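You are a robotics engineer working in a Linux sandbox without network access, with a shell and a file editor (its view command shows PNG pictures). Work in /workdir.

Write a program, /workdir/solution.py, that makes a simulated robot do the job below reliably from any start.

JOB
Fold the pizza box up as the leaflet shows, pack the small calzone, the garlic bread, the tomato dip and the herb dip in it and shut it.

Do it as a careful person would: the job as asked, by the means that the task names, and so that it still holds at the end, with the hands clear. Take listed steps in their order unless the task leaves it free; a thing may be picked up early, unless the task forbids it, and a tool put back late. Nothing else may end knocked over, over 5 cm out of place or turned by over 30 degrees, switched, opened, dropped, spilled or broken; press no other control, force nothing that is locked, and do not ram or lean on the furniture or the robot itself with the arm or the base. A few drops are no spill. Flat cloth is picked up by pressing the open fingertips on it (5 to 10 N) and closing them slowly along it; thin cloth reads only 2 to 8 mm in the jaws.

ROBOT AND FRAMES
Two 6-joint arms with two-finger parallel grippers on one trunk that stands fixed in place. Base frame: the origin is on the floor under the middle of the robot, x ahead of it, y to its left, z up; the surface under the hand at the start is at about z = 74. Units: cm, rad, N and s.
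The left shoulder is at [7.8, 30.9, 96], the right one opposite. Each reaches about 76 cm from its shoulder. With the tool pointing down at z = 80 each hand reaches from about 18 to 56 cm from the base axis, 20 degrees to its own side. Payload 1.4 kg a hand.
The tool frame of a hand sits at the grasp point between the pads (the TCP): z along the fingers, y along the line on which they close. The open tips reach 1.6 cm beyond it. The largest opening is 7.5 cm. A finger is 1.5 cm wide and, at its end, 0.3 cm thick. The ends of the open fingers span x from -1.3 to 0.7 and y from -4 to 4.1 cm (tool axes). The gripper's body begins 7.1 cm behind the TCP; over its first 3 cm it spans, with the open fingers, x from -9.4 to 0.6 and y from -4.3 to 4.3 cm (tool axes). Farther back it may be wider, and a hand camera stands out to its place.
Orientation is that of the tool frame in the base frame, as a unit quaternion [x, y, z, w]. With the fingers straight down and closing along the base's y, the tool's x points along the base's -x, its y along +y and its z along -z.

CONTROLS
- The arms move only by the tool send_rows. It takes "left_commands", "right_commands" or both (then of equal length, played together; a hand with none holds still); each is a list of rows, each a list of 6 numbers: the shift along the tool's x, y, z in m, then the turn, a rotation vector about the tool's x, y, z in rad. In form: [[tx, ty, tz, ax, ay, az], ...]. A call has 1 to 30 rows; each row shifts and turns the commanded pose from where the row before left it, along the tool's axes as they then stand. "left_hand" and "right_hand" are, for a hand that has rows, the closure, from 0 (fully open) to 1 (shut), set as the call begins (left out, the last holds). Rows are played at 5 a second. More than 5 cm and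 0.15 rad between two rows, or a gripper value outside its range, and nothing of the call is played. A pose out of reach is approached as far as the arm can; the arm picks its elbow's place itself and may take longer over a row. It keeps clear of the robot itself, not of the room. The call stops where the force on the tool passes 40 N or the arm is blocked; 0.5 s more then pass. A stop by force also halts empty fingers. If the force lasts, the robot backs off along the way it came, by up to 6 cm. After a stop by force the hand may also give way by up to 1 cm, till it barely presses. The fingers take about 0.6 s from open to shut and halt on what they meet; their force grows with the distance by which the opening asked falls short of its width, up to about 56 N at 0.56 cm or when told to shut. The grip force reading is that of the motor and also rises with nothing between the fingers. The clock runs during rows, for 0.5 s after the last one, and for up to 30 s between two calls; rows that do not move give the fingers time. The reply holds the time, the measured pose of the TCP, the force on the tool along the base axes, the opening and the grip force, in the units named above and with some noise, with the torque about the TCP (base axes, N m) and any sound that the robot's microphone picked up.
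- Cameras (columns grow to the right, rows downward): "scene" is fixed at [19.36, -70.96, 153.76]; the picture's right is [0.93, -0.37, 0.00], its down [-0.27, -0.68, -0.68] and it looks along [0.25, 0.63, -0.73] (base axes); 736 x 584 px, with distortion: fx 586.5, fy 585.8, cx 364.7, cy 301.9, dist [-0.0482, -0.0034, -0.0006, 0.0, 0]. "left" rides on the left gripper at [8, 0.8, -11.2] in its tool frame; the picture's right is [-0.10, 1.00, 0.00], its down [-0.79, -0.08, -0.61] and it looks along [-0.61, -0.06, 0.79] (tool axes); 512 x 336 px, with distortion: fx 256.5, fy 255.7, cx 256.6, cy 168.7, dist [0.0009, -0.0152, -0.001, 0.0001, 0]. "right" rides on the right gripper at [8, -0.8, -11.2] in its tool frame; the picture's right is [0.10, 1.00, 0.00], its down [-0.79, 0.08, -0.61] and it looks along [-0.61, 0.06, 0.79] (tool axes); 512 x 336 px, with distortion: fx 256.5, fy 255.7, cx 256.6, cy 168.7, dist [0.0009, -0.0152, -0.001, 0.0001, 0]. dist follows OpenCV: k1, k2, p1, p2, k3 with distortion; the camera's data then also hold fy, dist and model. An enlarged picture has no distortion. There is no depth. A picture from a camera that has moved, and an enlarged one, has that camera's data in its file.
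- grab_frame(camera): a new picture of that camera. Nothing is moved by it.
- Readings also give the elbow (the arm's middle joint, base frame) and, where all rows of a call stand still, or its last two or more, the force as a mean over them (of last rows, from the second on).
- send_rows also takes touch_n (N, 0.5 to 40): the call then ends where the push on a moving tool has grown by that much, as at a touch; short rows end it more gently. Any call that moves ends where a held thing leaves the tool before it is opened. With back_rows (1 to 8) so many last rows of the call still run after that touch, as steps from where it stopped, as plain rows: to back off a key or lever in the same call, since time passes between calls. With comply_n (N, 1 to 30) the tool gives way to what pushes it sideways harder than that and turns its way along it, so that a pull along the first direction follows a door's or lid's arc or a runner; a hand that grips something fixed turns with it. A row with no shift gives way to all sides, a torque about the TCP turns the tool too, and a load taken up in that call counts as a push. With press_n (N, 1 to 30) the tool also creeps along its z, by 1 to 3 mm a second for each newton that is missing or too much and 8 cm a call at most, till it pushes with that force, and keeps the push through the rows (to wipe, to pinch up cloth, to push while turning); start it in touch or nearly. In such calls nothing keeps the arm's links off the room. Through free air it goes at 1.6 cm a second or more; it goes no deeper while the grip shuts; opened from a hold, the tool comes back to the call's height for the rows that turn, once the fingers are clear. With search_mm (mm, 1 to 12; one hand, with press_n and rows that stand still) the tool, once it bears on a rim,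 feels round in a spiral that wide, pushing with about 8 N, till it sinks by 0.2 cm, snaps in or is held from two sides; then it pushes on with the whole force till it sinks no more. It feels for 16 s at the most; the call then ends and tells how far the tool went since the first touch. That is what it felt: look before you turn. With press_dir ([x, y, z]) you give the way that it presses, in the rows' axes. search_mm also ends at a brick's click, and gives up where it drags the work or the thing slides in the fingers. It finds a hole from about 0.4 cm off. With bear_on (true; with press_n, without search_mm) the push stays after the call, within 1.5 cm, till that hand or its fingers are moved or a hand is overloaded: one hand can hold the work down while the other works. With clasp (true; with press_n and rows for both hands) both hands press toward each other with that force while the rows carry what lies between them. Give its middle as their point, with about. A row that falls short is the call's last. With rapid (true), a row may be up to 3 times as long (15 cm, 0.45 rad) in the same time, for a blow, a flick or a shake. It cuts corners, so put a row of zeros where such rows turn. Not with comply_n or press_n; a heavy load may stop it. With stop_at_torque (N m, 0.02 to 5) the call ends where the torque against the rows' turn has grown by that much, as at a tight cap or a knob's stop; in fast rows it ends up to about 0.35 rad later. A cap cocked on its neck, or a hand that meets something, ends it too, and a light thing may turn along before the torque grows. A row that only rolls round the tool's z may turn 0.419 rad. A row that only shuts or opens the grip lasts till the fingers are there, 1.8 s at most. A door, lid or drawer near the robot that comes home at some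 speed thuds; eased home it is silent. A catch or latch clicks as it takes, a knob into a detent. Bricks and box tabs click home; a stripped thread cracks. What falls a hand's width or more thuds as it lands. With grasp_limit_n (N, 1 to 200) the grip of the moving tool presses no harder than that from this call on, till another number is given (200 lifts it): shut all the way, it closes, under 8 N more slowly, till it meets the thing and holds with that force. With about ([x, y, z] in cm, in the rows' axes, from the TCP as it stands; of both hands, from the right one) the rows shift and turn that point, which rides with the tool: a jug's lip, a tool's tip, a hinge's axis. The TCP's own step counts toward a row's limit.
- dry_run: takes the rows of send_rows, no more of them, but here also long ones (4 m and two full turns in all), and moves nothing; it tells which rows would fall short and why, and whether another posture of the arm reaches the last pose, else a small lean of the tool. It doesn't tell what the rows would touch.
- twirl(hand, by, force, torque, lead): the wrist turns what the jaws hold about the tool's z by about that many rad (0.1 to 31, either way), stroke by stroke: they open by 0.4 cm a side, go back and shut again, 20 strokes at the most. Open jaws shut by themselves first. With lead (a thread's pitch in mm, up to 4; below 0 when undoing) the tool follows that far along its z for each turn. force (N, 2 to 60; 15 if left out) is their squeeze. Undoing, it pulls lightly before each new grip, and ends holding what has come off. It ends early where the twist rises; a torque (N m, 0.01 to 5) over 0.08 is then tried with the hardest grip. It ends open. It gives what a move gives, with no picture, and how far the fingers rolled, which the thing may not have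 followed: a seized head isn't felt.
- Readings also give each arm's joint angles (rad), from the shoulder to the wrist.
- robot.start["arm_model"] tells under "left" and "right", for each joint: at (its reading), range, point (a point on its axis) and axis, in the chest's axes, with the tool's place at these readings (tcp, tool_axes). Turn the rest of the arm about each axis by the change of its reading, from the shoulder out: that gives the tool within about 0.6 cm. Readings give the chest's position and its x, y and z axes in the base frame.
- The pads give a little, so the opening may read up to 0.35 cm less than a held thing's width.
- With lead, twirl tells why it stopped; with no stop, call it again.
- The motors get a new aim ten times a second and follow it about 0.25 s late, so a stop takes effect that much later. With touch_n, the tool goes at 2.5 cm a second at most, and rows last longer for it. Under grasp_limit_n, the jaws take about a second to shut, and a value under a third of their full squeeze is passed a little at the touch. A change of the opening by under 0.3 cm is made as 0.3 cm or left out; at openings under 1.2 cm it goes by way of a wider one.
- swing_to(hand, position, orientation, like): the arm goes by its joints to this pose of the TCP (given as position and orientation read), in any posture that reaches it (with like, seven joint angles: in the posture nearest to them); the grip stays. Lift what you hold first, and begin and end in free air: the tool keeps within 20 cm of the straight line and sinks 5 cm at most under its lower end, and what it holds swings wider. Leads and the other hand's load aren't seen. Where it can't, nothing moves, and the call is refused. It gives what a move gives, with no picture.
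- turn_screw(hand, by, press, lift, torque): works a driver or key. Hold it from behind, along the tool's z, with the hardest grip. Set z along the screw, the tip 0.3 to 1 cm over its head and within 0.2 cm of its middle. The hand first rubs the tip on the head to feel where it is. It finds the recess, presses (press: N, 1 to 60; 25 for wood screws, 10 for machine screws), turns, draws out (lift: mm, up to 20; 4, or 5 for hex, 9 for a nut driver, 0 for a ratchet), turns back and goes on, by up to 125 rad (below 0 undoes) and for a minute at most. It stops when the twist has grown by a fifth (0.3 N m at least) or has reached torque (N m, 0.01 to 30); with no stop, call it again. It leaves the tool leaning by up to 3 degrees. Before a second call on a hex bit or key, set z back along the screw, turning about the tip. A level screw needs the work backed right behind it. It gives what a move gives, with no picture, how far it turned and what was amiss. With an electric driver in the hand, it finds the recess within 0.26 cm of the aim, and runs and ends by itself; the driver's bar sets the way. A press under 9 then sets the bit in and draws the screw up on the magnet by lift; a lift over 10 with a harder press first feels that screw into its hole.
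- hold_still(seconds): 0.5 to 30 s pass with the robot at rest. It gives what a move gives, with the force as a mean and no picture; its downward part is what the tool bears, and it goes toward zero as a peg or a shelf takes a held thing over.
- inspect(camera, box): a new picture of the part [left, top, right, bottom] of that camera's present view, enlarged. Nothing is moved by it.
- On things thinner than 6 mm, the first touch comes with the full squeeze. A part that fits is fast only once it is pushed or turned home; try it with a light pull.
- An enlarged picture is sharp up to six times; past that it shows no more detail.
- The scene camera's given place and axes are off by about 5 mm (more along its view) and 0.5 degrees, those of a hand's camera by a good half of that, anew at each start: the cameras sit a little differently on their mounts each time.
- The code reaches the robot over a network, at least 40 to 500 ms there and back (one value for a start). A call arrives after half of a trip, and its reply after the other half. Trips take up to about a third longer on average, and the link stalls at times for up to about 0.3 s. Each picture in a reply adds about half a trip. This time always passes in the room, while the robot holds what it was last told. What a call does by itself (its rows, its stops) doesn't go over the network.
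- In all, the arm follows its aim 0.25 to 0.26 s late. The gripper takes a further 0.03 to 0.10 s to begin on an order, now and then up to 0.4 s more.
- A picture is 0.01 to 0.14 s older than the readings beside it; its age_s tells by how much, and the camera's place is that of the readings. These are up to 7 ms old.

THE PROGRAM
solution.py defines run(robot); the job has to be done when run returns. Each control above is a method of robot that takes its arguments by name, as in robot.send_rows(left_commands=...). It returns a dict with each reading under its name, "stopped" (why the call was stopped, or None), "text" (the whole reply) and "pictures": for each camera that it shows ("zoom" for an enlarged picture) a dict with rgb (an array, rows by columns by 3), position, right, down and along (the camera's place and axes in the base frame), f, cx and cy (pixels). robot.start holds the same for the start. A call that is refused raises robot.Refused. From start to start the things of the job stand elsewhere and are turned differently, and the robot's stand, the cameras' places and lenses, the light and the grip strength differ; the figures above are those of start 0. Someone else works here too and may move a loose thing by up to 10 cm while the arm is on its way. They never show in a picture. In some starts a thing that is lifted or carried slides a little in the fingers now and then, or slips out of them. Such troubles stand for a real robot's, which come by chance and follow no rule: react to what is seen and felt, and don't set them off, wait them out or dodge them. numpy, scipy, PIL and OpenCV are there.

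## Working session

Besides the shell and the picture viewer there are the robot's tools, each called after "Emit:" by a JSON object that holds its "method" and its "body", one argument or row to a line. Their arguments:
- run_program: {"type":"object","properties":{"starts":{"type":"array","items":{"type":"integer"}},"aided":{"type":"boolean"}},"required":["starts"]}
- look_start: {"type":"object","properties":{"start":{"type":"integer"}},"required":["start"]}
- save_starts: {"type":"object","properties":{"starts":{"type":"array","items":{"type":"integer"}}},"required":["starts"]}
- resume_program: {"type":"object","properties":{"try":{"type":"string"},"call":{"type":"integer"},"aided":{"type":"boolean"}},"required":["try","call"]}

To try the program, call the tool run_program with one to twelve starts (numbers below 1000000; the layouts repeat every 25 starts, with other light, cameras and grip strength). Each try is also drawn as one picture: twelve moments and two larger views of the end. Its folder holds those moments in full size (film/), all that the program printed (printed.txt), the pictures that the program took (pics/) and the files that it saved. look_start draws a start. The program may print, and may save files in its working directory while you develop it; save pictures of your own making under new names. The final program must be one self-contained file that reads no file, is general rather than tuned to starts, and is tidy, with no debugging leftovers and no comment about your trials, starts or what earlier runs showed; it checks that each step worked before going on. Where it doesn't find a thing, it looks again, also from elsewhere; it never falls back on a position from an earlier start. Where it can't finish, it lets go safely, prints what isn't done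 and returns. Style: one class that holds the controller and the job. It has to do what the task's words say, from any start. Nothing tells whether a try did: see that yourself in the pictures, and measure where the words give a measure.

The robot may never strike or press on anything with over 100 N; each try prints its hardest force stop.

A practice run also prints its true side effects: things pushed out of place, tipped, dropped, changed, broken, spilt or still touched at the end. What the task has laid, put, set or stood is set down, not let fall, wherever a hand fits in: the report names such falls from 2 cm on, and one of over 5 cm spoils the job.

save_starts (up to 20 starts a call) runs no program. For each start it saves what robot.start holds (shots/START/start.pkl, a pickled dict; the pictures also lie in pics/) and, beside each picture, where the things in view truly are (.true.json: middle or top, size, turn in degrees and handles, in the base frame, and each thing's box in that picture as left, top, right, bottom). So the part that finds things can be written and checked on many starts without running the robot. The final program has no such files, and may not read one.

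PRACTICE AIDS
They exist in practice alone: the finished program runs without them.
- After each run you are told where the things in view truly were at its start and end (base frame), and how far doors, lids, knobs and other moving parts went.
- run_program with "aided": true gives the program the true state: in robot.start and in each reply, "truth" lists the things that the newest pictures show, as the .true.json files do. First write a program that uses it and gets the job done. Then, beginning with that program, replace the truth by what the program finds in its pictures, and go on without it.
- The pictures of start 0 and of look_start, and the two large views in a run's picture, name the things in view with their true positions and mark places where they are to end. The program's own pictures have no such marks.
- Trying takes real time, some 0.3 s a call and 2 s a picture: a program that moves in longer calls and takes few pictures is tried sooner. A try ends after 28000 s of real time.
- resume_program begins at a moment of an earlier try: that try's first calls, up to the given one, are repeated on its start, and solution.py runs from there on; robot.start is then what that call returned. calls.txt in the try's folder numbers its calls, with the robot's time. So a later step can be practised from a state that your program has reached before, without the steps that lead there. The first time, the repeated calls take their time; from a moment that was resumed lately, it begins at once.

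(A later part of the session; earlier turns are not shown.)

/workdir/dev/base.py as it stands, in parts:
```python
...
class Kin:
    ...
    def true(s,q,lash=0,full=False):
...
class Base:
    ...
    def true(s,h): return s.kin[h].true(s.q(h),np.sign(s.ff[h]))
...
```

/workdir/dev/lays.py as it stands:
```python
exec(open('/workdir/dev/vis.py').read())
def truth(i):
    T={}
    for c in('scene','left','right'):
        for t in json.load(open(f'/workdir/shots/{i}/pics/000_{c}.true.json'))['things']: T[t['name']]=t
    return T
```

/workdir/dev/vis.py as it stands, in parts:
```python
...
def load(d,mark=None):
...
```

```bash
cd /workdir && cat src/b_vision.py; ls runs/066_start0; cat runs/066_start0/log.txt | sed -n '/== fold_back_ears/,$p' | cut -c1-220
```

```text
# ---------------------------------------------------------------- pictures

GREY = np.float32([0, .08, .04])  # the table's tones, to which each camera's colours are set
CELL = .5
GRID = table_grid((10, -75), (90, 75), CELL)
LEAFLET_LEAN = turn(EY, 30)
LEAFLET = vec((0, -21, 0), (0, 21, 0), (0, 21, 29.7), (0, -21, 29.7))


def camera_of(picture):
    pose = shift(picture['position'])
    axes = np.transpose([picture['right'], picture['down'], picture['along']])
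    pose[:3, :3] = Rotation.from_matrix(axes).as_matrix()
    return SimpleNamespace(
        pose=pose, focus=vec(picture['f'], picture.get('fy', picture['f'])),
        middle=vec(picture['cx'], picture['cy']), dist=picture.get('dist', np.zeros(5)),
        size=picture['rgb'].shape[:2])


def tones_of(picture):
    """Logarithms of brightness, of red over blue and of red over green."""
    red, green, blue = cv2.split(np.log(cv2.GaussianBlur(np.float32(picture['rgb']), (0, 0), .8) + 12))
    return cv2.merge([green, red - blue, red - green])


def project(view, points):
    local = (points - view.pose[:3, 3]) @ view.pose[:3, :3]
    flat = np.where(local[..., 2:] > 1, local[..., :2] / local[..., 2:].clip(1), 9).clip(-9, 9)
    square = np.square(flat).sum(-1, keepdims=True).clip(max=2)
    k1, k2, p1, p2, k3 = view.dist
    stretch = np.polyval([k3, k2, k1, 1], square) + 2 * flat @ [[p2], [p1]]
    return (flat * stretch + square * (p2, p1)) * view.focus + view.middle


def sample(image, pixels):
    return cv2.remap(image, np.float32(pixels), None, cv2.INTER_LINEAR)


def ramp(values, low, high):
    return np.interp(values, (low, high), (0, 1))


def open_parts(view, bodies):
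    """A mask of the picture that is 1 where no arm is in the way."""
    pixels = np.dstack(np.meshgrid(*[np.arange(2, size, 4) for size in view.size[::-1]]))
    rays = unit(np.insert((pixels - view.middle) / view.focus, 2, 1, -1)) @ view.pose[:3, :3].T
    spots = np.vstack([body.middle[0] for body in bodies]) - view.pose[:3, 3]
    sines = (1.1 * np.hstack([body.radius for body in bodies]) + .3) / np.linalg.norm(spots, axis=1)
    spots, sines = spots[sines < .7], sines[sines < .7]
    clear = (np.float32(rays) @ np.float32(unit(spots).T / np.sqrt(1 - sines ** 2))).max(-1) < 1
    return cv2.resize(np.uint8(clear), view.size[::-1], interpolation=cv2.INTER_NEAREST)


def strewn(corners, spacing):
    """Points along the sides of a polygon, and the direction of the side at each."""
    points, ways = [], []
    for a, b in zip(corners, np.roll(corners, -1, 0)):
        count = int(np.linalg.norm(b - a) / spacing)
        points += [a + (b - a) * (k + .5) / count for k in range(count)]
        ways += [unit(b - a)] * count
    return np.array(points), np.array(ways)


def blank_edges():
    """Points on all cuts and creases: their panel, the one beyond, and the way into the panel."""
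    names, rows = list(PANELS), []
    for name, panel in PANELS.items():
        for point, along in zip(*strewn(panel.corners, .65)):
            joined = [other for other, p in PANELS.items() if p.parent and name in (other, p.parent)
                      and abs((point - p.hinge[:3, 3]) @ p.hinge[:3, 1]) < .1]
            inward = np.cross(UP, along)
            inward *= np.sign(inward @ (panel.corners.mean(0) - point))
            if joined in ([], [name]):
                rows.append((point, along, inward, names.index(name),
                             names.index(panel.parent if joined else name)))
    return [np.array(column) for column in zip(*rows)]


def rides_on(name, crease):
    return name is not None and (name == crease or rides_on(PANELS[name].parent, crease))


BLANK_EDGES = blank_edges()
CREASES = list(PANELS)[1:]
RIDES = np.array([[rides_on(name, crease) for crease in CREASES] for name in PANELS])


def card_depths(poses, eye, points):
    """How far from the eye the rays to the points meet each panel."""
    rays, depths = unit(points - eye), []
    for pose, panel in zip(poses, PANELS.values()):
        start, ways = apply(np.linalg.inv(pose), eye), rays @ pose[:3, :3]
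        depth = (CARD / 2 - start[2]) / (ways[:, 2] + 1e-9)
        hull = cv2.convexHull(np.float32(panel.corners[:, :2]))[:, 0]
        outward = (np.roll(hull, -1, 0) - hull) @ [[0, -1], [1, 0]]
        inside = ((start + ways * depth[:, None])[:, :2] @ outward.T < (hull * outward).sum(1)).all(1)
        depths.append(np.where(inside & (depth > 0), depth, np.inf))
    return np.array(depths)


def box_edges(state, eye, unsure=()):
    """The edges that a box (x, y, yaw and the creases' angles) shows to an eye.

    across points away from the card and square to the line of sight; slopes tell how far
    an edge moves that way with each part of the state; bare edges have no card behind them.
    """
    named = panel_poses(on_table(*state[:3]), dict(zip(CREASES, state[3:])))
    poses = np.array([named[name] for name in PANELS])
    *flat, panel, beyond = BLANK_EDGES
    points, along, inward = np.einsum('nij,knj->kni', poses[panel, :3, :3], flat)
    points = points + poses[panel, :3, 3]
    onward = -np.einsum('nij,nj->ni', poses[beyond, :3, :3], flat[2])

    def dot(a, b):
        return np.sum(a * b, 1, keepdims=True)

    across = unit(np.cross(along, eye - points))
    across *= np.where(dot(across, inward) > 0, -1, 1)
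    face, other = [poses[k, :3, 2] * np.sign(dot(poses[k, :3, 2], eye - points)) for k in (panel, beyond)]
    creased = (panel != beyond)[:, None]
    spread = creased & (dot(across, onward) > 0)
    points = points + CARD / 2 * across * np.select(
        [spread, creased], [dot(face + other, across) / (1 + dot(face, other)).clip(1), 1],
        abs(dot(face, across)))
    depths, each = card_depths(poses, eye, points), np.arange(len(points))
    depths[panel, each] = depths[beyond, each] = np.inf
    shown = depths.min(0) > np.linalg.norm(points - eye, axis=1) - .3
    shown &= ~(spread & (dot(face, other) > cos(25)))[:, 0]
    shown &= ~RIDES[panel][:, np.isin(CREASES, unsure)].any(1)
    hinges = np.array([poses[0]] + [named[name] @ PANELS[name].hinge for name in CREASES])
    axes = np.radians(np.vstack([UP, -hinges[1:, :3, 0]]))
    turns = np.cross(points, across) @ axes.T + across @ np.cross(hinges[:, :3, 3], axes).T
    turns[:, 1:] *= RIDES[panel]
    bare = np.isinf(card_depths(poses, eye, points + .5 * across).min(0))
    return part_of(SimpleNamespace(points=points, along=along, across=across, panel=panel, bare=bare,
                                   slopes=np.c_[across[:, :2], turns]), shown)


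def outline_edges(corners, state, eye):
    """The same for a rigid outline that stands on the table at x, y and yaw."""
    corners = apply(on_table(*state), corners)
    points, along = strewn(corners, .8)
    across = unit(np.cross(along, eye - points))
    turns = np.radians(np.cross(points - state, across)[:, 2])
    return SimpleNamespace(points=points, along=along, across=across, slopes=np.c_[across[:, :2], turns],
                           panel=np.full(len(points), -1), bare=np.zeros(len(points), bool))


def part_of(edges, keep):
    return SimpleNamespace(**{key: value[keep] for key, value in vars(edges).items()})


def in_sight(view, edges):
    """The edges that lie in the open parts of a picture, with their slopes in pixels."""
    edges.pixels = project(view, edges.points)
    edges = part_of(edges, sample(view.open, [[(0, 0), *edges.pixels]])[0, 1:] > 0)
    rays = edges.points - view.pose[:3, 3]
    edges.lengthwise = (project(view, edges.points + .01 * edges.along) - edges.pixels) * 100
    edges.normal = unit(edges.lengthwise @ [[0, 1], [-1, 0]])
    scale = 100 * np.sum((project(view, edges.points + .01 * edges.across) - edges.pixels)
                         * edges.normal, 1, keepdims=True)
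    edges.normal *= np.sign(scale)
    edges.slopes = abs(scale) * edges.slopes
    edges.camera_slopes = -abs(scale) * np.c_[edges.across, np.cross(rays, edges.across)]
    edges.weight = np.minimum(np.linalg.norm(edges.lengthwise, axis=1) / 7, 1)
    return edges


def steps_near(view, edges, reach):
    """For each edge point, the likeliest steps of tone across it: where, and how telling."""
    offsets = np.arange(-reach - 3, reach + 4)
    line = edges.pixels[:, None] + offsets[:, None] * edges.normal[:, None]
    tones = np.array([sample(view.tones, line + k * unit(edges.lengthwise)[:, None]) for k in (-2.5, 0, 2.5)])
    falls = (tones[:, :, 1:-3, :2] - tones[:, :, 3:-1, :2]) * (1, 1.5)
    strength = np.linalg.norm(falls.mean(0), axis=-1)
    before, here, after = strength[:, :-2], strength[:, 1:-1], strength[:, 2:]
    straight = here ** 2 / (np.square(falls).sum(-1).mean(0)[:, 1:-1] + 1e-9)
    telling = (here > before) * (here >= after) * straight ** 4 * here ** 2 / (here ** 2 + .07 ** 2)
    clear, brown = sample(view.open, line), tones.mean(0)[..., 1]
    inner, outer = brown[:, 1:-5], brown[:, 6:]

    fitting = np.where(edges.bare[:, None], .4 + .6 * ramp(inner - outer, .04, .2), .7 * ramp(outer, .2, .35))
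    telling *= clear[:, :-6] * clear[:, 6:] * np.where(edges.panel[:, None] < 0, 1, fitting * ramp(inner, .2, .35))
    places = offsets[3:-3] + (after - before) / (4 * here - 2 * before - 2 * after).clip(1e-6)
    best = np.argsort(-telling, 1)[:, :5]
    return np.take_along_axis(places.clip(-99, 99), best, 1), np.take_along_axis(telling, best, 1)


def align(views, shape, guess, spread, tries=1):
    """Fits the edges of a shape to pictures; each camera may give as far as its doubt allows."""
    count, random = len(guess), np.random.default_rng(0)
    spread = np.concatenate([spread] + [view.doubt for view in views])
    best = np.zeros(len(spread))
    for blurs, starts in (((9, 6, 4, 2.5, 1.6), tries), ((3, 2, 1.4), 1), ((1.4, 1.2), 1)):
        parts = []
        for k, view in enumerate(views):
            own = slice(count + 6 * k, count + 6 * k + 6)
            view = SimpleNamespace(**{**vars(view), 'pose': nudge(view.pose, (best * spread)[own])})
            edges = in_sight(view, shape(guess + (best * spread)[:count], view.pose[:3, 3]))
            if len(edges.points):
                slopes = np.zeros((len(edges.points), len(spread)))
                slopes[:, :count], slopes[:, own] = edges.slopes, edges.camera_slopes
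                slopes *= spread
                reach = 2 * blurs[0] + (starts > 1) * min(2 * np.linalg.norm(slopes, axis=1).max(), 50)
                parts.append((slopes, *steps_near(view, edges, int(reach)), edges.weight, edges.bare))
        if not parts:
            return SimpleNamespace(state=guess, cameras=np.zeros((len(views), 6)), score=-np.inf, match=0)
        slopes, places, telling, weight, bare = map(np.concatenate, zip(*parts))
        moves = random.normal(size=(starts, len(spread))) * (np.arange(starts) > 0)[:, None]
        for blur in blurs:
            misses = places - (moves @ slopes.T)[..., None]
            merits = telling * np.exp(-.5 * np.square(misses / blur))
            miss, merit = np.take_along_axis(misses, merits.argmax(2)[..., None], 2), merits.max(2)
            pulls = slopes.T * (merit * weight)[:, None] / (2 * blur ** 2)
            firmness = pulls @ slopes + np.eye(len(spread))
            moves += np.linalg.solve(firmness, pulls @ miss - (best + moves)[..., None])[..., 0]
        scores = (merit - np.where(bare, .35, .15)) @ weight - np.square(best + moves).sum(1) / 2
        best, merit, firmness = best + moves[scores.argmax()], merit[scores.argmax()], firmness[scores.argmax()]
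    return SimpleNamespace(
        state=guess + (best * spread)[:count], cameras=(best * spread)[count:].reshape(-1, 6),
        score=scores.max(), variance=np.linalg.inv(firmness) * np.outer(spread, spread),
        match=weight @ merit / max(weight @ np.where(bare, 1, .5), 40))


def from_above(view, points=GRID):
    """The tones that a picture shows at a grid of points; NaN where it does not show them."""
    pixels = project(view, points)
    return np.where(sample(view.open, pixels)[..., None], sample(view.tones, pixels), np.nan)


def merged(maps):
    return np.nansum(maps, 0) / np.isfinite(maps).sum(0).clip(1)


def best_places(evidence, grid, polygons, yaws, rim):
    """For each yaw, where on the grid a shape holds most evidence and a rim around it least."""
    cell = grid[1, 0, 0] - grid[0, 0, 0]
    half = int((max(np.linalg.norm(polygon, axis=1).max() for polygon in polygons) + rim) / cell) + 1
    places = []
    for yaw in yaws:
        mask = np.zeros((2 * half + 1,) * 2, np.float32)
        for polygon in polygons:
            corners = apply(turn(UP, yaw), polygon)[:, 1::-1] / cell + half
            cv2.fillPoly(mask, [np.int32(16 * corners)], 1, shift=4)
        around = cv2.dilate(mask, np.ones((3, 3)), iterations=round(rim / cell)) - mask
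        scores = cv2.filter2D(np.float32(evidence), -1, mask / mask.sum() - around / around.sum())
        x, y, _ = grid[np.unravel_index(scores.argmax(), scores.shape)]
        places.append((scores.max(), x, y, yaw))
    return sorted(places, reverse=True)


def brownness(tones):
    return ramp(tones[..., 1], .2, .42)


def find_blank(views):
    evidence = merged([brownness(from_above(view)) - .5 for view in views])
    places = best_places(evidence, GRID, [panel.corners for panel in PANELS.values()], range(-180, 180, 5), 2)
    flat = np.zeros(len(CREASES))
    fits = [align(views, box_edges, np.r_[place[1:], flat], np.r_[2, 2, 4, flat + .01], 60)
            for place in places[:6]]
    return max(fits, key=lambda fit: fit.score)


def find_item(views, item, grid):
    """How well the item is seen, and its x, y and yaw, if it lies on the grid's plane."""
    maps = []
    for view in views:
        tones = from_above(view, grid + item.seen_at * UP)
        maps.append(item.likeness(tones[..., 2], tones[..., 1] - tones[..., 2]))
    return best_places(merged(maps), grid, [item.outline], item.yaws, 1)[0]


def find_leaflet(views):
    def shape(state, eye):
        return outline_edges(apply(LEAFLET_LEAN, LEAFLET), state, eye)

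    fits = [align(views, shape, vec(*guess), vec(4, 5, 7), 25)
            for guess in itertools.product((55, 62, 69, 76), (-18, -9, 0, 9, 18), (-7, 7))]
    return max(fits, key=lambda fit: fit.score)


def find_table(views):
    """In which cells of the grid the grey table top is bare, and the x at which it begins."""
    maps = []
    for tones in map(from_above, views):
        grey = (abs(tones[..., 1] - GREY[1]) < .12) & (tones[..., 0] > merged(tones[..., 0].ravel()) - .35)
        maps.append(np.where(np.isnan(tones[..., 0]), np.nan, grey))
    profile = merged(np.hstack(maps).T)[GRID[:, 0, 0] < 42]
    rises = np.convolve(profile, np.repeat([1, -1], 4), 'valid')
    return merged(maps) > .3, GRID[rises.argmax() + 4, 0, 0]


def track_box(views, state, unsure, searches):
    """Finds the box, which may have been moved, and the angles of the creases that are unsure."""
    open_ = np.r_[[False] * 3, np.isin(CREASES, unsure)]
    spread, fits = np.r_[2, 2, 5, np.where(state[3:], 3, .7)], []
    for k, move in enumerate(np.random.default_rng(searches).normal(0, (5, 5, 10), (searches, 3))):
        guess = np.r_[state[:3] + move * (k > 0), state[3:]]
        fits.append(align(views, functools.partial(box_edges, unsure=unsure), guess, spread, 40))
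        if fits[-1].match > .62:
            break
    fit = max(fits, key=lambda fit: fit.score)
    spread = np.where(open_, 9, np.r_[.3, .3, 1, spread[3:]])
    for name in unsure * min(len(unsure), 2):
        chosen = np.arange(len(state)) == 3 + CREASES.index(name)
        state = np.where(open_, fit.state, np.r_[fit.state[:3], state[3:]])
        fits = [align(views, box_edges, np.where(chosen, angle, state), spread, 8)
                for angle in (*state[chosen], *range(-5, 120, 20))]
        fit = max(fits, key=lambda fit: fit.score)
    return fit
calls.txt
film.png
log.txt
marks.pkl
printed.txt
sent.pkl
solution.py
views.pkl
== fold_back_ears: call 634, 766 s, real 913
 upright 666 r [-1.6 -9. 3.2] e [-0.1 0.2 -0.1] F [-1 -2 1] w5.03 lfe=86 fr=71
look 684 0.62 [40.1 -2.7 11.7] fr=54(53)
 stroke 699 r [1.4 -7.4 5.2] e [-0.1 2.3 3.2] F [0 0 17] w0.00 ls=84 lfe=125 fr=93 to=73 in=10 rfe=124 rs=84
!! 705 the left forearm leant on something, up to 5 N 
look 710 0.69 [40.1 -2.7 11.7] fr=55(54) to=41(42)
!! 716 stopped in row 3 (right hand) the held thing left the tool; the commanded pose is now the measured one
!! 716 stopped in row 3 (right hand): the held thing left the tool; the commanded pose is now the
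!! 722 stopped in row 3 (right hand) the held thing left the tool; the commanded pose is now the measured one
!! 722 stopped in row 3 (right hand): the held thing left the tool; the commanded pose is now the
 stroke 729 r [-2.1 -9.8 0.6] e [-0.6 -0.1 -0.5] F [2 0 -1] w0.82 ls=88 lfe=90 fr=90 to=69 in=111 rfe=90 rs=88
 down r [-2.3 -9.8 0.5] e [-0.8 -0. -0.7] F [4 1 7] w0.82
look 744 0.68 [39.9 -2. 11.7] ERR [-0.2 0.5 0.4] fr=53(55) to=5(46) in=105(63) lfe=91(85)
== roll_front: call 744, 882 s, real 1065
look 755 0.68 [40. -2.4 11.6] to=3(46) in=107(63) lfe=92(85)
 seat r [-0.3 -10.1 0.1] e [-0.3 -0.3 -1.7] F [0 0 19] w0.47 lfe=80 fr=1 to=55 in=42
 top 798 r [-2.4 -9.9 0.8] e [-2.4 -0.3 -4.5] F [0 -2 10] w7.49 in=80
look 807 0.38 [38.8 0. 11.5] ERR [0.7 -3.5 0.7] fr=54(16) to=1(46) in=106(63) lfe=91(80)
look 810 0.37 [38.7 0.4 11.4] ERR [0.7 -3.2 0.6] fr=51(16) to=3(46) in=108(63) lfe=92(80)
look 813 0.39 [38. 3.7 11. ] fr=54(16) to=4(46) in=107(63) lfe=91(80)
FAIL 813 seat_tabs:1910 look:1241 RuntimeError: the box does not look as it should
 end
look 835 0.60 [38. 3.6 11.1] fr=21(16) to=20(46) in=91(63) lfe=90(80)
look 840 0.62 [37.9 3.6 11.1] to=20(46) in=90(63) lfe=89(80)
 seat r [1. -9.7 0. ] e [1. 0. -1.7] F [-1 1 15] w0.00 rfe=80
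 top 883 r [-2.5 -10.2 0.5] e [-2.5 -0.6 -4.8] F [1 0 10] w7.49 rfe=73
look 892 0.69 [38.2 2.6 11. ] to=18(44) in=87(61) rfe=83(73)
 seat r [-0.1 -9.8 0.1] e [-0.1 0. -1.7] F [0 0 14] w0.00
 top 941 r [-2.6 -10.3 0.5] e [-2.6 -0.7 -4.8] F [0 0 13] w7.45
look 950 0.71 [38.5 1.4 10.6] to=17(43) in=86(60) rfe=83(73)
 seat r [-0.9 -10.4 0. ] e [-0.9 -0.6 -1.7] F [0 0 18] w0.00
 top 999 r [-2.9 -10.1 0.5] e [-2.9 -0.5 -4.8] F [0 -1 10] w7.49
look 1008 0.69 [38.8 -0. 10.6] in=85(60) rfe=83(73)
 seat r [-1.2 -10.1 -0. ] e [-1.2 -0.3 -1.8] F [-1 0 20] w0.00
 top 1055 r [-3. -10.3 0.5] e [-3. -0.7 -4.8] F [0 0 10] w7.49
FAIL 1059 seat_tabs:1934 RuntimeError: the tabs do not click into their slots
 end
look 1081 0.68 [39.1 -1.2 9.8] fr=15(14) to=38(43) in=67(60) rfe=82(73)
look 1088 0.75 [39.1 -1.2 9.9] in=67(60) rfe=82(73)
 seat r [-0.9 -10.2 0. ] e [-0.9 -0.4 -1.7] F [1 0 18] w0.00
 top 1137 r [-3.1 -10. 0.6] e [-3.1 -0.4 -4.7] F [0 0 11] w7.49
look 1146 0.76 [39.3 -2.4 10. ] rfe=82(73)
 seat r [-0.1 -10. 0. ] e [-0.1 -0.2 -1.7] F [-1 0 18] w0.00
 top 1193 r [-3.1 -10. 0.6] e [-3.1 -0.4 -4.7] F [0 0 9] w7.49
look 1202 0.77 [39.5 -3.5 10.1] rfe=81(73)
 seat r [0.1 -10. 0.1] e [0.1 -0.2 -1.7] F [0 0 15] w0.00
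 top 1247 r [-3.2 -9.8 0.6] e [-3.2 -0.2 -4.7] F [1 0 9] w7.49
look 1256 0.75 [39.6 -4.6 9.7] rfe=79(73)
 seat r [0.2 -9.9 0.1] e [0.2 -0.2 -1.6] F [0 0 15] w0.00
 top 1305 r [-3.1 -9.8 0.6] e [-3.1 -0.2 -4.7] F [0 0 10] w7.49
FAIL 1309 seat_tabs:1934 RuntimeError: the tabs do not click into their slots
 end
```

```bash
cd /workdir && for s in 5 6 7 19 22; do echo "### $s"; cat runs/066_start$s/log.txt | sed -n '/== fold_back_ears/,/== seat_tabs/p' | grep -v '^!! .*commanded pose is now the$' | cut -c1-170 | head -24; done; cat runs/066_start0/printed.txt | head -20; ls runs/066_start6 shots | head -50
```

```text
### 5
== fold_back_ears: call 636, 883 s, real 1027
 upright 668 r [1.3 -9.1 3. ] e [-0.2 0.1 -0.4] F [0 -2 1] w5.00 lfe=85 fr=69 to=4 in=3
look 686 0.66 [39.7 -0.5 11.9] fr=53(52)
 stroke 701 r [1.3 -9.1 5.1] e [-0.2 0.5 3.1] F [0 0 17] w0.00 lfe=113 ls=88 fr=91 to=85 rfe=113 rs=88
look 712 0.66 [39.9 -0.5 11.6] fr=52(53) to=48(47)
FAIL 712 roll_front:1894 stroke:1865 best:953 RuntimeError: the right hand cannot get at its work
 end
look 734 0.68 [39.8 -0.7 11.8] fr=54(53) to=31(47) in=18(1)
look 747 0.67 [39.7 -0.6 11.8] to=32(47) in=18(1)
FAIL 747 roll_front:1894 stroke:1865 best:953 RuntimeError: the right hand cannot get at its work
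 end
look 769 0.73 [39.8 -0.6 11.8] fr=52(53) to=50(47) in=-1(1)
FAIL 780 roll_front:1894 stroke:1865 best:953 RuntimeError: the right hand cannot get at its work
 end
### 6
== fold_back_ears: call 567, 792 s, real 951
 upright 595 r [-1.8 -9.2 3.4] e [-0.3 0. 0. ] F [0 -1 1] w5.02 fr=68 to=4 lfe=85 rfe=85
look 613 0.71 [40.3 -2.7 13.1] fr=53(52)
 stroke 628 r [1.2 -9. 5. ] e [-0.3 0.7 3. ] F [0 0 15] w0.00 fr=91 to=84 in=6 lfe=110 ls=88 rfe=110 rs=88
look 639 0.76 [40.4 -2.8 13.1] fr=53(53) to=47(47)
!! 647 stopped in row 3 (right hand) the held thing left the tool; the commanded pose is now the measured one
!! 651 stopped in row 3 (right hand) the held thing left the tool; the commanded pose is now the measured one
 stroke 658 r [1.4 -9.6 2. ] e [-0.1 0.2 0.9] F [1 0 4] w1.54 fr=89 to=78 in=89 lfe=90 rfe=90
 down r [1.3 -9.6 1.9] e [-0.2 0.2 0.8] F [3 -1 12] w1.37 to=74 in=96
look 673 0.80 [40.5 -3.2 13.1] ERR [0.2 -0.4 -0.4] fr=94(90) to=61(70) in=113(108)
== roll_front: call 673, 926 s, real 1123
look 684 0.77 [40.4 -2.7 13.2] to=64(70) rfe=83(90)
!! 700 heard click, click
 seat r [0.1 -9.9 -0. ] e [0.1 -0.1 -1.8] F [0 2 15] w0.93 to=81 in=100
 top 727 r [-0.8 -9.6 4.3] e [-0.8 -0. -1. ] F [-3 0 26] w7.49 to=86 in=93
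== seat_tabs: call 731, 992 s, real 1183
### 7
== fold_back_ears: call 577, 728 s, real 858
 upright 609 r [-1.8 -9.2 3.1] e [-0.3 0. -0.3] F [-1 -1 1] w5.01 lfe=85 fr=68 to=4 in=4 rfe=85
look 627 0.68 [40.2 -3.1 12.1] fr=54(53)
 stroke 642 r [1.5 -8.2 5.2] e [-0. 1.4 3.3] F [-1 0 15] w0.00 ls=86 lfe=119 fr=92 to=78 in=8 rs=86 rfe=118
look 653 0.73 [40.2 -2.9 12.2] fr=54(54) to=43(43)
!! 661 stopped in row 3 (right hand) the held thing left the tool; the commanded pose is now the measured one
!! 665 stopped in row 3 (right hand) the held thing left the tool; the commanded pose is now the measured one
 stroke 672 r [1.4 -9.5 1.9] e [-0.1 0.3 0.8] F [2 -1 4] w1.62 lfe=90 fr=89 to=81 in=86 rfe=90
 down r [1.5 -9.6 1.8] e [-0. 0.2 0.7] F [1 0 12] w1.54 in=90
look 687 0.67 [40.3 -3.3 12.2] fr=93(90) to=79(80) in=111(99)
== roll_front: call 687, 850 s, real 1009
look 698 0.66 [40.3 -3.1 12.2] in=113(99)
!! 712 heard click, click
 seat r [-0.2 -9.8 1. ] e [-0.2 -0. -0.8] F [-2 -1 32] w0.87
 top 747 r [-0.8 -9.7 4.4] e [-0.8 -0.1 -0.9] F [-1 0 27] w7.48 to=89 in=90
== seat_tabs: call 751, 914 s, real 1072
### 19
== fold_back_ears: call 599, 773 s, real 978
 upright 631 r [-1.4 -9.2 3.2] e [0.1 0. -0.2] F [0 -2 1] w5.00 fr=68 to=4 in=4 rfe=84
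look 649 0.60 [43.5 -0.2 16.5] fr=53(52)
 stroke 664 r [1.4 -8.5 5. ] e [-0.1 1.1 3.1] F [-3 0 14] w0.00 ls=88 lfe=114 fr=91 to=81 in=7 rs=88 rfe=112
look 675 0.55 [43.5 -0.2 16.7] fr=53(53) to=45(46) rfe=78(86)
look 678 0.55 [43.5 -0.2 16.7] fr=53(53) to=45(46) rfe=79(86)
 stroke 693 r [1.4 -9.8 1.7] e [-0.1 -0. 0.6] F [4 1 4] w0.86 lfe=90 fr=90 to=71 in=109 rfe=90
 down r [1.3 -9.8 1.6] e [-0.2 -0.1 0.5] F [2 2 10] w0.86
look 708 0.72 [43.6 -0.5 16.8] fr=94(90) to=61(70) in=113(108)
== roll_front: call 708, 894 s, real 1148
look 719 0.71 [43.5 -0.2 16.9] to=63(70) rfe=83(90)
!! 737 heard click, click
 seat r [0. -9.9 -0.1] e [0. -0.1 -1.8] F [0 0 19] w0.92 to=80 in=100
 top 764 r [-0.6 -9.5 4.3] e [-0.6 0.1 -1. ] F [-1 0 27] w7.45 to=89 in=90
== seat_tabs: call 768, 956 s, real 1202
### 22
== fold_back_ears: call 607, 784 s, real 955
 upright 639 l [1.6 -9.1 3.2] e [0.1 0.1 -0.1] F [0 -1 0] w5.02 rs=81 rfe=84 fr=66 to=5 in=4 ls=78 lfe=83
look 657 0.72 [41.5 2. 168.4] fr=53(52) lfe=70(78)
 stroke 672 l [-1.4 -8.4 4.9] e [0.1 1.2 3. ] F [0 0 13] w0.00 rs=88 rfe=111 fr=91 to=83 in=7 ls=88 lfe=109
look 683 0.71 [41.5 2. 168.5] fr=54(53) to=46(45) lfe=70(86)
!! 691 stopped in row 3 (left hand) the held thing left the tool; the commanded pose is now the measured one
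!! 695 stopped in row 3 (left hand) the held thing left the tool; the commanded pose is now the measured one
!! 697 stopped in row 3 (left hand) the held thing left the tool; the commanded pose is now the measured one
 stroke 704 l [-1.5 -9.8 1.2] e [-0. 0. 0.1] F [-2 1 1] w0.87 rfe=90 fr=90 to=71 in=110 lfe=90
 down l [-1.6 -9.8 1.2] e [-0.1 -0. 0. ] F [-2 2 9] w0.87
look 719 0.80 [41.6 2.1 168.3] fr=94(90) to=60(70) in=114(108)
== roll_front: call 719, 916 s, real 1122
look 730 0.71 [41.4 1.9 168.4] to=62(70) in=115(108)
!! 752 heard click, click
 seat l [-0.4 -9.9 1.3] e [-0.4 -0.2 -0.4] F [2 0 23] w0.93 to=80 in=100
 top 779 l [0.8 -9.7 4.2] e [0.8 -0.1 -1.1] F [2 0 26] w7.50 to=90 in=90
== seat_tabs: call 783, 982 s, real 1179
Could not seat the tabs: the box does not look as it should.
Could not seat the tabs: the tabs do not click into their slots.
Could not seat the tabs: the tabs do not click into their slots.
runs/066_start6:
calls.txt
film.png
log.txt
marks.pkl
printed.txt
sent.pkl
solution.py
views.pkl

shots:
0
1
10
11
12
13
14
15
16
17
18
19
2
20
21
22
23
24
3
4
5
6
7
8
9
```

View /workdir/runs/066_start6/film.png

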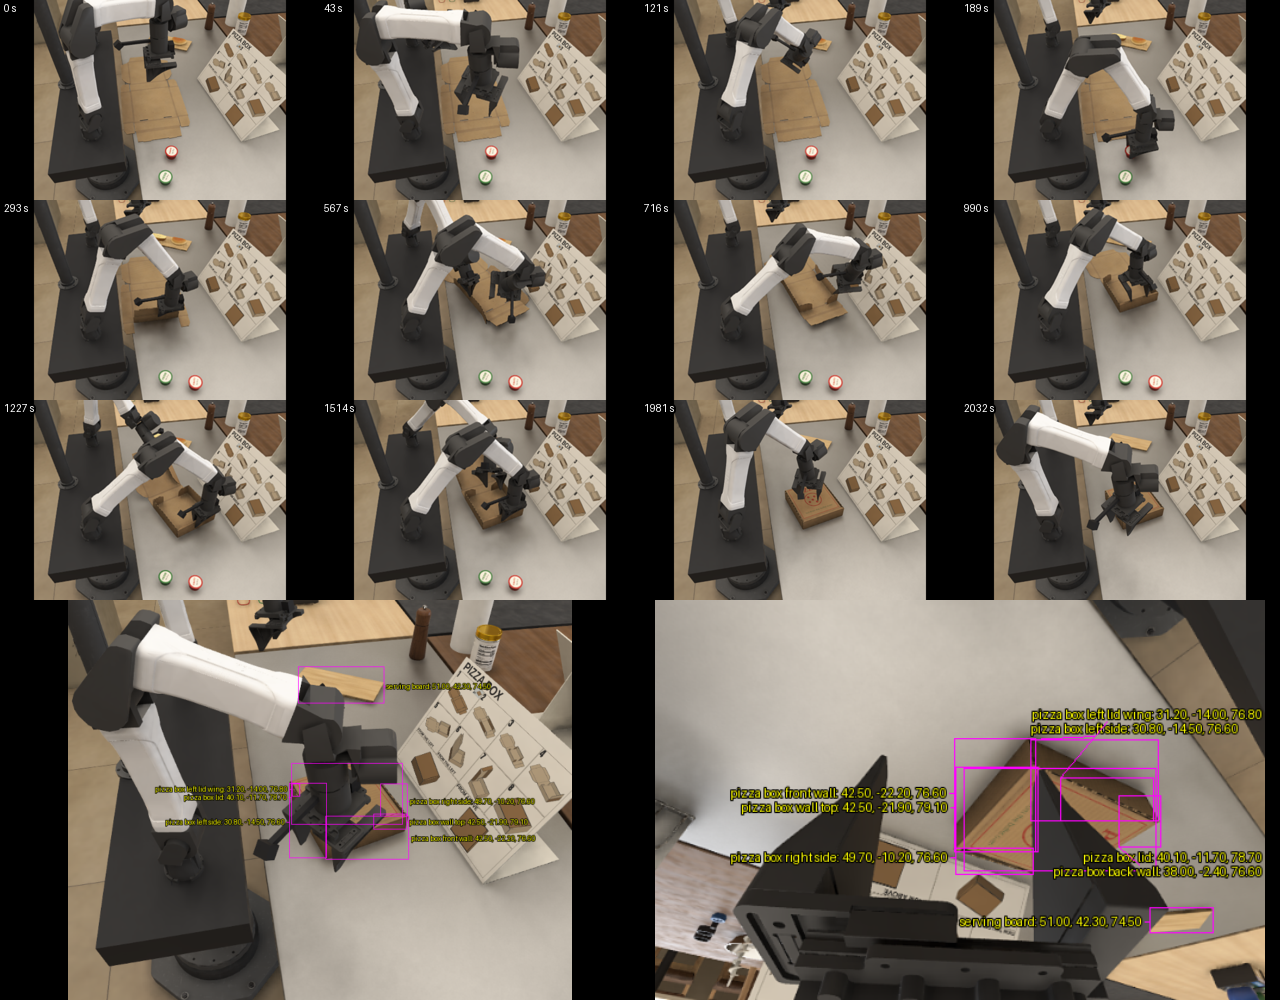

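```bash
cd /workdir && for s in 6 19 22; do echo "### $s"; cat runs/066_start$s/log.txt | sed -n '/== fold_flap/,/== garlic/p' | grep -v '^!! .*commanded pose is now the$' | cut -c1-150 | head -34; done; python3 -c "
import json,glob
t=json.load(open(glob.glob('shots/19/pics/*scene*.true.json')[0]))
for x in (t if isinstance(t,list) else t['things']):
    if any(k in x['name'] for k in ('calz','garl','dip','board')): print(x)
"
```

```text
### 6
== fold_flap: call 1101, 1531 s, real 2018
spot calzone 0.90 [54.9 39.48 148. ] 1.0
carry calzone 0.3 0.3 3.0 [5.19 5.01 8.83 11.75 9.96]
spot calzone 0.91 [54.9 39.48 148. ] 1.0
 picked 3.8 N l [26.7 46.5 1.2] e [-0.1 0.1 -0.5] F [3 0 0] w4.88
 set l [-3.6 3.2 0.5] e [-0.1 0.2 -0.3] F [1 -2 0] w4.88
spot calzone 0.93 [35.71 -10.17 104. ] 0.27
== calzone: call 1164, 1608 s, real 2083
spot garlic bread 0.86 [44.24 46.54 148. ] 1.0
carry garlic bread 0.0 3.1 3.4 [5.3 5.08 8.85 11.73 9.9 ]
spot garlic bread 0.81 [44.08 46.54 144. ] 1.0
 picked 7.6 N l [17.6 56. 1.5] e [-0.3 -0. -0.2] F [2 0 0] w3.67
 set l [4.1 2.8 0.7] e [0.1 -0.1 -0.1] F [0 0 0] w3.67
spot garlic bread 0.84 [43. -8.54 108. ] 0.27
== garlic: call 1229, 1679 s, real 2157
### 19
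== fold_flap: call 1158, 1464 s, real 2002
spot calzone 0.91 [54.76 48.14 276. ] 1.0
carry calzone 0.9 4.6 5.1 [5.39 17.16 16.92 14.36 9.96]
spot calzone 0.88 [54.76 48.14 276. ] 1.0
 picked 3.4 N l [25.9 55.9 1.9] e [0.2 0.2 0.1] F [1 0 0] w4.70
!! 1176 stopped in row 3 (left hand) the held thing left the tool; the commanded pose is now the measured one
spot calzone 0.90 [52.36 47.82 280. ] 1.0
spot calzone 0.89 [52.36 47.66 280. ] 1.0
carry calzone 0.0 2.4 4.4 [5.33 13.11 12.89 11.76 9.94]
spot calzone 0.88 [52.36 47.98 280. ] 1.0
 picked 3.1 N l [23.3 55.7 2. ] e [0.1 0. 0.2] F [0 0 0] w4.66
!! 1213 stopped in row 3 (left hand) the held thing left the tool; the commanded pose is now the measured one
spot calzone 0.90 [53.16 47.98 280. ] 1.0
spot calzone 0.89 [53.16 47.66 280. ] 1.0
carry calzone 0.3 3.5 5.5 [5.36 8.14 16.92 14.36 9.98]
spot calzone 0.88 [53. 48.14 280. ] 1.0
 picked 5.6 N l [24.3 55.7 2. ] e [0.3 0.2 0.2] F [0 0 0] w4.46
!! 1246 stopped in row 3 (left hand) the held thing left the tool; the commanded pose is now the measured one
spot calzone 0.91 [53.48 47.82 276. ] 1.0
spot calzone 0.91 [55.56 45.74 276. ] 1.0
carry calzone 1.6 6.4 5.1 [13.61 13.4 13.19 12.08 10.27]
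spot calzone 0.89 [55.56 45.58 276. ] 1.0
 picked 3.9 N l [25.8 51.9 1.8] e [-0.1 -0.2 -0.3] F [1 0 0] w4.54
 set l [-3.6 2.6 1.1] e [0.1 -0.3 -0. ] F [2 -4 8] w4.48
spot calzone 0.93 [38.97 -10.61 104. ] 0.27
== calzone: call 1322, 1677 s, real 2182
spot garlic bread 0.85 [56.72 34.68 96. ] 1.0
carry garlic bread 1.4 7.4 3.5 [5.27 7.04 12.81 11.69 9.86]
spot garlic bread 0.85 [56.56 35.16 96. ] 1.0
 picked 5.4 N l [23.6 41. 1.2] e [-0.6 -0. -0.5] F [2 0 0] w3.67
 set l [4.1 2.8 0.7] e [0.1 0. -0.1] F [1 -1 -1] w3.67
spot garlic bread 0.82 [46.57 -8.34 108. ] 0.27
== garlic: call 1369, 1735 s, real 2239
### 22
== fold_flap: call 1061, 1384 s, real 1794
spot calzone 0.92 [55. 36.02 60. ] 1.0
carry calzone 0.3 0.2 2.8 [5.19 6.39 10.33 10.15 9.96]
spot calzone 0.95 [55. 36.02 60. ] 1.0
 picked 3.8 N l [-6. -26.2 1.8] e [0.1 -0.1 0.2] F [0 0 0] w4.65
!! 1079 stopped in row 3 (left hand) the held thing left the tool; the commanded pose is now the measured one
!! 1081 stopped in row 1 (left hand) the held thing left the tool; the commanded pose is now the measured one
spot calzone 0.93 [54.36 37.14 52. ] 1.0
spot calzone 0.92 [54.36 37.3 52. ] 1.0
carry calzone 0.2 0.3 2.7 [10.69 10.51 10.33 10.15 9.96]
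spot calzone 0.94 [54.36 37.3 52. ] 1.0
 picked 5.4 N l [-4.9 -27.1 1.6] e [0.2 0.2 -0. ] F [1 1 0] w4.59
!! 1112 stopped in row 4 (left hand) the held thing left the tool; the commanded pose is now the measured one
spot calzone 0.93 [53.88 37.3 48. ] 1.0
spot calzone 0.93 [53.72 37.62 52. ] 1.0
carry calzone 0.2 0.1 2.8 [5.23 6.42 10.37 10.18 10. ]
spot calzone 0.94 [53.72 37.3 48. ] 1.0
 picked 3.5 N l [-4.4 -27.4 1.9] e [-0. -0.1 0.3] F [0 0 0] w4.50
!! 1143 stopped in row 3 (left hand) the held thing left the tool; the commanded pose is now the measured one
spot calzone 0.93 [52.44 37.94 48. ] 1.0
spot calzone 0.92 [52.44 38.26 48. ] 1.0
carry calzone 0.1 0.2 2.6 [10.73 10.55 10.37 10.18 10. ]
spot calzone 0.94 [52.44 37.94 48. ] 1.0
 picked 5.6 N l [-2.9 -27.6 1.8] e [0. 0.1 0.2] F [2 0 0] w4.43
!! 1172 stopped in row 5 (left hand) the held thing left the tool; the commanded pose is now the measured one
spot calzone 0.93 [51.32 38.1 48. ] 0.0
FAIL 1185 pack:2091 RuntimeError: the calzone does not get to its place
 end
spot calzone 0.93 [51.16 38.26 44. ] 0.0
carry calzone 0.0 0.4 2.7 [9.77 9.83 9.9 9.97 10.04]
spot calzone 0.85 [51.8 38.9 44. ] 0.0
 picked 3.5 N l [-2.5 -26.8 0.8] e [-0.8 0.4 0.2] F [1 0 5] w4.84
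 set l [3.5 -2.4 0.7] e [0. -0. -0.1] F [0 0 -1] w4.84
spot calzone 0.93 [40.1 15.9 76. ] 0.27
{'name': 'small calzone', 'centre': [55.3, 47.6, 76.5], 'size': [10.4, 5.4, 3.0], 'yaw': -83.0, 'tilt': 0, 'foot_top_z': [75.0, 78.0], 'box': [316, 184, 341, 196]}
{'name': 'garlic bread', 'centre': [56.8, 34.4, 76.2], 'size': [10.4, 4.5, 2.4], 'yaw': -83.0, 'tilt': 0, 'foot_top_z': [75.0, 77.4]}
{'name': 'tomato dip', 'centre': [41.4, -53.7, 75.5], 'size': [4.8, 4.7, 2.9], 'yaw': -66.0, 'tilt': 0, 'foot_top_z': [74.0, 76.9], 'box': [414, 459, 440, 486]}
{'name': 'herb dip', 'centre': [51.1, -47.0, 75.5], 'size': [4.8, 4.7, 2.9], 'yaw': -86.0, 'tilt': 0, 'foot_top_z': [74.0, 76.9], 'box': [445, 421, 470, 447]}
{'name': 'serving board', 'centre': [55.9, 41.6, 74.5], 'size': [11.5, 27.0, 1.0], 'yaw': -173.0, 'tilt': 0, 'foot_top_z': [74.0, 75.0], 'box': [304, 180, 367, 214]}
```

```bash
cd /workdir && cat dev/dry.py dev/dbg.py dev/drypack.py dev/vis.py dev/lk.py; head -c 600 runs/066_start19/calls.txt; du -sh runs; df -h /workdir | tail -1
```

```text
# kinematic dry run of all steps on layouts (no physics, truth instead of vision): dry.py 0 1 2
exec(open('/workdir/dev/lays.py').read())
import traceback
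EDGE=[25,18,17,17,21,21,19,25,30,22,25,25,30,25,21,29,29,27,19,31,25,25,23,30,24]
EDGE[22]=30.5;EDGE[23]=25;EDGE[24]=24
LEAF=[(63.5,-8,2),(63.5,-17,13),(60.4,2,1),(61.5,-5,-4),(65,-1.5,-5),(61,4.6,3),(61,-15,8),(69,-17,13),(65.6,6.6,-10),(71.4,-6,-8),(66.7,10.5,-11),(70,2,0),(71.5,-5,5),(68.6,6,-4),(60.4,13,9),(75.7,17,9),(76.5,4.6,1),(67,-10,-8),(64.7,-15.6,1),(70.5,-15,2),(62.3,-9.7,4),(68.8,10.5,-12),(72,-9,-7),(64.3,-5,-13),(61.3,6,-1)]
poses=json.load(open('/workdir/dev/poses.json'))
class Dry(Job):
    def P(s,*a):
        if a[0]=='place': s.out.append('%.0f,%.0f,%.0f:%s'%(*a[1],a[2][5:]))
        if a[0]=='carry': s.out.append('%s[%s]z%.0f'%(a[1][:2],a[2],a[3].max()))
    def note(s,*a,**k): pass
    def call(s,*a,**k): return {}
    def send(s,aims,**k):
        for h in aims:
            q=np.zeros(7);q[JOINTS]=s.arms[h].goal;s.reading[h+'_joint angles']=q
            s.reading[h+'_grip_width']=max(4.8 if s.item else .9,s.arms[h].width)
    def look(s,hand,*names): s.rest(hand)
    def view(s,*a): pass
    def spot(s,name,v): return s.places[name]
    def locate(s,name,hand): s.vantages(hand,[s.places[name][:3,3]],(24,34),30)
    def move_item(s,*a):
        s.item=True;r=Job.move_item(s,*a);s.item=False;return r
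    def calibrate(s):
        i=s.i;b=poses[str(i)];s.box=on_table(b[0],b[1],np.degrees(b[2]));s.table_edge=EDGE[i];s.clicks=2;s.item=False
        s.bare_table=GRID[...,1]>-62
        s.things['leaflet']=block(on_table(*LEAF[i])@LEAFLET_LEAN,(-.3,-21.5,-10),(18,21.5,30))
        s.rear_hand,s.front_hand=s.near,s.far=HANDS if s.box[1,1]>0 else HANDS[::-1]
    def find_things(s):
        T=truth(s.i);T['calzone']=T['small calzone'];T.setdefault('tomato dip',dict(centre=[60,-35],yaw=0))
        for n in ITEMS: s.set_place(n,shift(0,0,'dip' not in n)@on_table(*T[n]['centre'][:2],T[n]['yaw']))
        s.set_place('board',on_table(*(s.places['calzone']+s.places['garlic bread'])[:2,3]/2,T['calzone']['yaw']))
def make(i):
    s=Dry(SimpleNamespace(start=pickle.load(open(f"/workdir/shots/{i}/start.pkl","rb"))));s.i=i;s.out=[];return s
for i in map(int,sys.argv[1:]):
    s=Dry(SimpleNamespace(start=pickle.load(open(f'/workdir/shots/{i}/start.pkl','rb'))));s.i=i;s.out=[];t=time.time()
    try:
        for w,st,_ in s.steps(): st()
    except Exception:
        tb=traceback.format_exc().split('\n');s.out.append('FAIL '+' '.join([l.split(' in ')[-1] for l in tb if 'File' in l][1:])+' '+tb[-2][-60:])
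    print(i,*s.out,'%.0fs'%(time.time()-t),flush=True)
exec(open('/workdir/dev/dry.py').read())
import sys
def go(i):
    s=make(i)
    try:
        for w,st,_ in s.steps(): st()
    except Exception:
        tb=sys.exc_info()[2];F={}
        while tb: F[tb.tb_frame.f_code.co_name]=tb.tb_frame.f_locals;tb=tb.tb_next
        print(i,*s.out,list(F))
        return s,F
    print(i,*s.out);return s,{}
def ready(i):
    "a dry job with the box folded and ready to be packed"
    s=make(i);s.calibrate();s.find_things();s.make_room()
    x=43 if EDGE[i]>29 else 40
    s.box=on_table(x,-12,13) if s.front_hand=='right' else on_table(x,12,167)
    s.folds.update({n:90 for n in CREASES});s.folds.update(back=7,lid=21,flap=58);s.out=[]
    return s
def frames():
    tb=sys.exc_info()[2];F={}
    while tb: F[tb.tb_frame.f_code.co_name]=tb.tb_frame.f_locals;tb=tb.tb_next
    return F
I=list(map(int,sys.argv[1:])) if 'sys' in dir() else None
import sys;I=list(map(int,sys.argv[1:]));sys.argv=sys.argv[:1]
exec(open('/workdir/dev/dbg.py').read())
for i in I:
    t=time.time();s=ready(i)
    for n in ITEMS:
        try: s.pack(n)
        except RuntimeError as e: s.out.append('FAIL %s %s'%(n,list(frames())[-2:]))
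    print(i,*s.out,'%.0fs'%(time.time()-t))
# offline helpers
import sys,glob,pickle,json,time
sys.path.insert(0,'/workdir/dev')
from mont import mont
exec(''.join(open(f).read() for f in sorted(glob.glob('/workdir/src/[a-y]_*.py'))))
np.set_printoptions(precision=2, suppress=True, linewidth=200)
def rundir(r): return sorted(glob.glob('/workdir/runs/%s*'%r))[0]
def draw(view,rgb,state,cam=np.zeros(6),shape=None,k=1):
    v=SimpleNamespace(**{**vars(view),'pose':nudge(view.pose,cam)})
    e=in_sight(v,(shape or box_edges)(state,v.pose[:3,3]))
    im=rgb.copy(); im[view.open==0,2]=np.minimum(im[view.open==0,2],195)+60
    im=cv2.resize(im,None,fx=k,fy=k,interpolation=cv2.INTER_CUBIC)
    for p,b in zip(e.pixels,e.bare): cv2.circle(im,np.round((p+.5)*k-.5).astype(int).tolist(),1,(0,255,0) if b else (0,0,255),-1)
    return im
def load(d,mark=None):
    M=pickle.load(open(d+'/marks.pkl','rb'));J=Job.__new__(Job);J.P=print
    if M: J.__dict__.update(pickle.loads(M[mark or list(M)[-1]]))
    W=pickle.load(open(d+'/views.pkl','rb'));V=[]
    for c,p,r,T in pickle.load(open(d+'/pics.pkl','rb')):
        if c in W:
            v=SimpleNamespace(**W[c]);p=list(p.values())[0];v.rgb=p['rgb'];v.tones=tones_of(p)-v.cast
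            v.open=np.unpackbits(v.open)[:v.size[0]*v.size[1]].reshape(v.size);v.call,v.reading,v.truth=c,r,T;V.append(v)
    return J,V
# lk.py run call : draw the views of the look that ended at that call
exec(open('/workdir/dev/vis.py').read())
def looks(V):
    out=[];cur=[]
    for k,v in enumerate(V):
        if hasattr(v,'look'):
            if k and hasattr(V[k-1],'look'): cur=cur+[v]
            else: cur=V[k-2:k+1]
            out.append(cur)
    return out
if __name__=='__main__' and len(sys.argv)>2:
    ims=[]
    for r,c in zip(sys.argv[1::2],sys.argv[2::2]):
        J,V=load(rundir(r))
        L=[l for l in looks(V) if l[-1].call==int(c)][0]
        ims+=[cv2.resize(im,(int(im.shape[1]*440/im.shape[0]),440)) for im in [draw(v,v.rgb,L[-1].look[2],k=2 if v.camera!='scene' else 1) for v in L[:2]+L[-1:]]]
    rows=[np.hstack(ims[k:k+3]) for k in range(0,len(ims),3)];w=max(r.shape[1] for r in rows)
    cv2.imwrite('/tmp/m.png',np.vstack([np.pad(r,((0,0),(0,w-r.shape[1]),(0,0))) for r in rows])[...,::-1])
1 0.2 s dry_run
2 2.7 s send_rows
3 2.9 s dry_run
4 5.1 s send_rows
5 5.3 s grab_frame
6 5.8 s grab_frame
7 6.1 s grab_frame
8 6.5 s dry_run
9 10.0 s send_rows
10 10.3 s dry_run
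11 14.6 s send_rows
12 14.8 s grab_frame
13 15.2 s grab_frame
14 15.5 s grab_frame
15 21.5 s dry_run
16 26.6 s send_rows
17 26.8 s grab_frame
18 27.2 s dry_run
19 30.3 s send_rows
20 30.5 s grab_frame
21 30.9 s dry_run
22 33.2 s send_rows
23 33.4 s grab_frame
24 33.7 s dry_run
25 36.2 s send_rows
26 36.4 s grab_frame
27 36.8 s dry_run
28 41.4 s send_rows
29 41.6 s grab_frame
30 42.0 s dry_run
31 46.5 s send_rows
32 46.785M	runs
/dev/vda        252G  2.2G   79G   3% /
```

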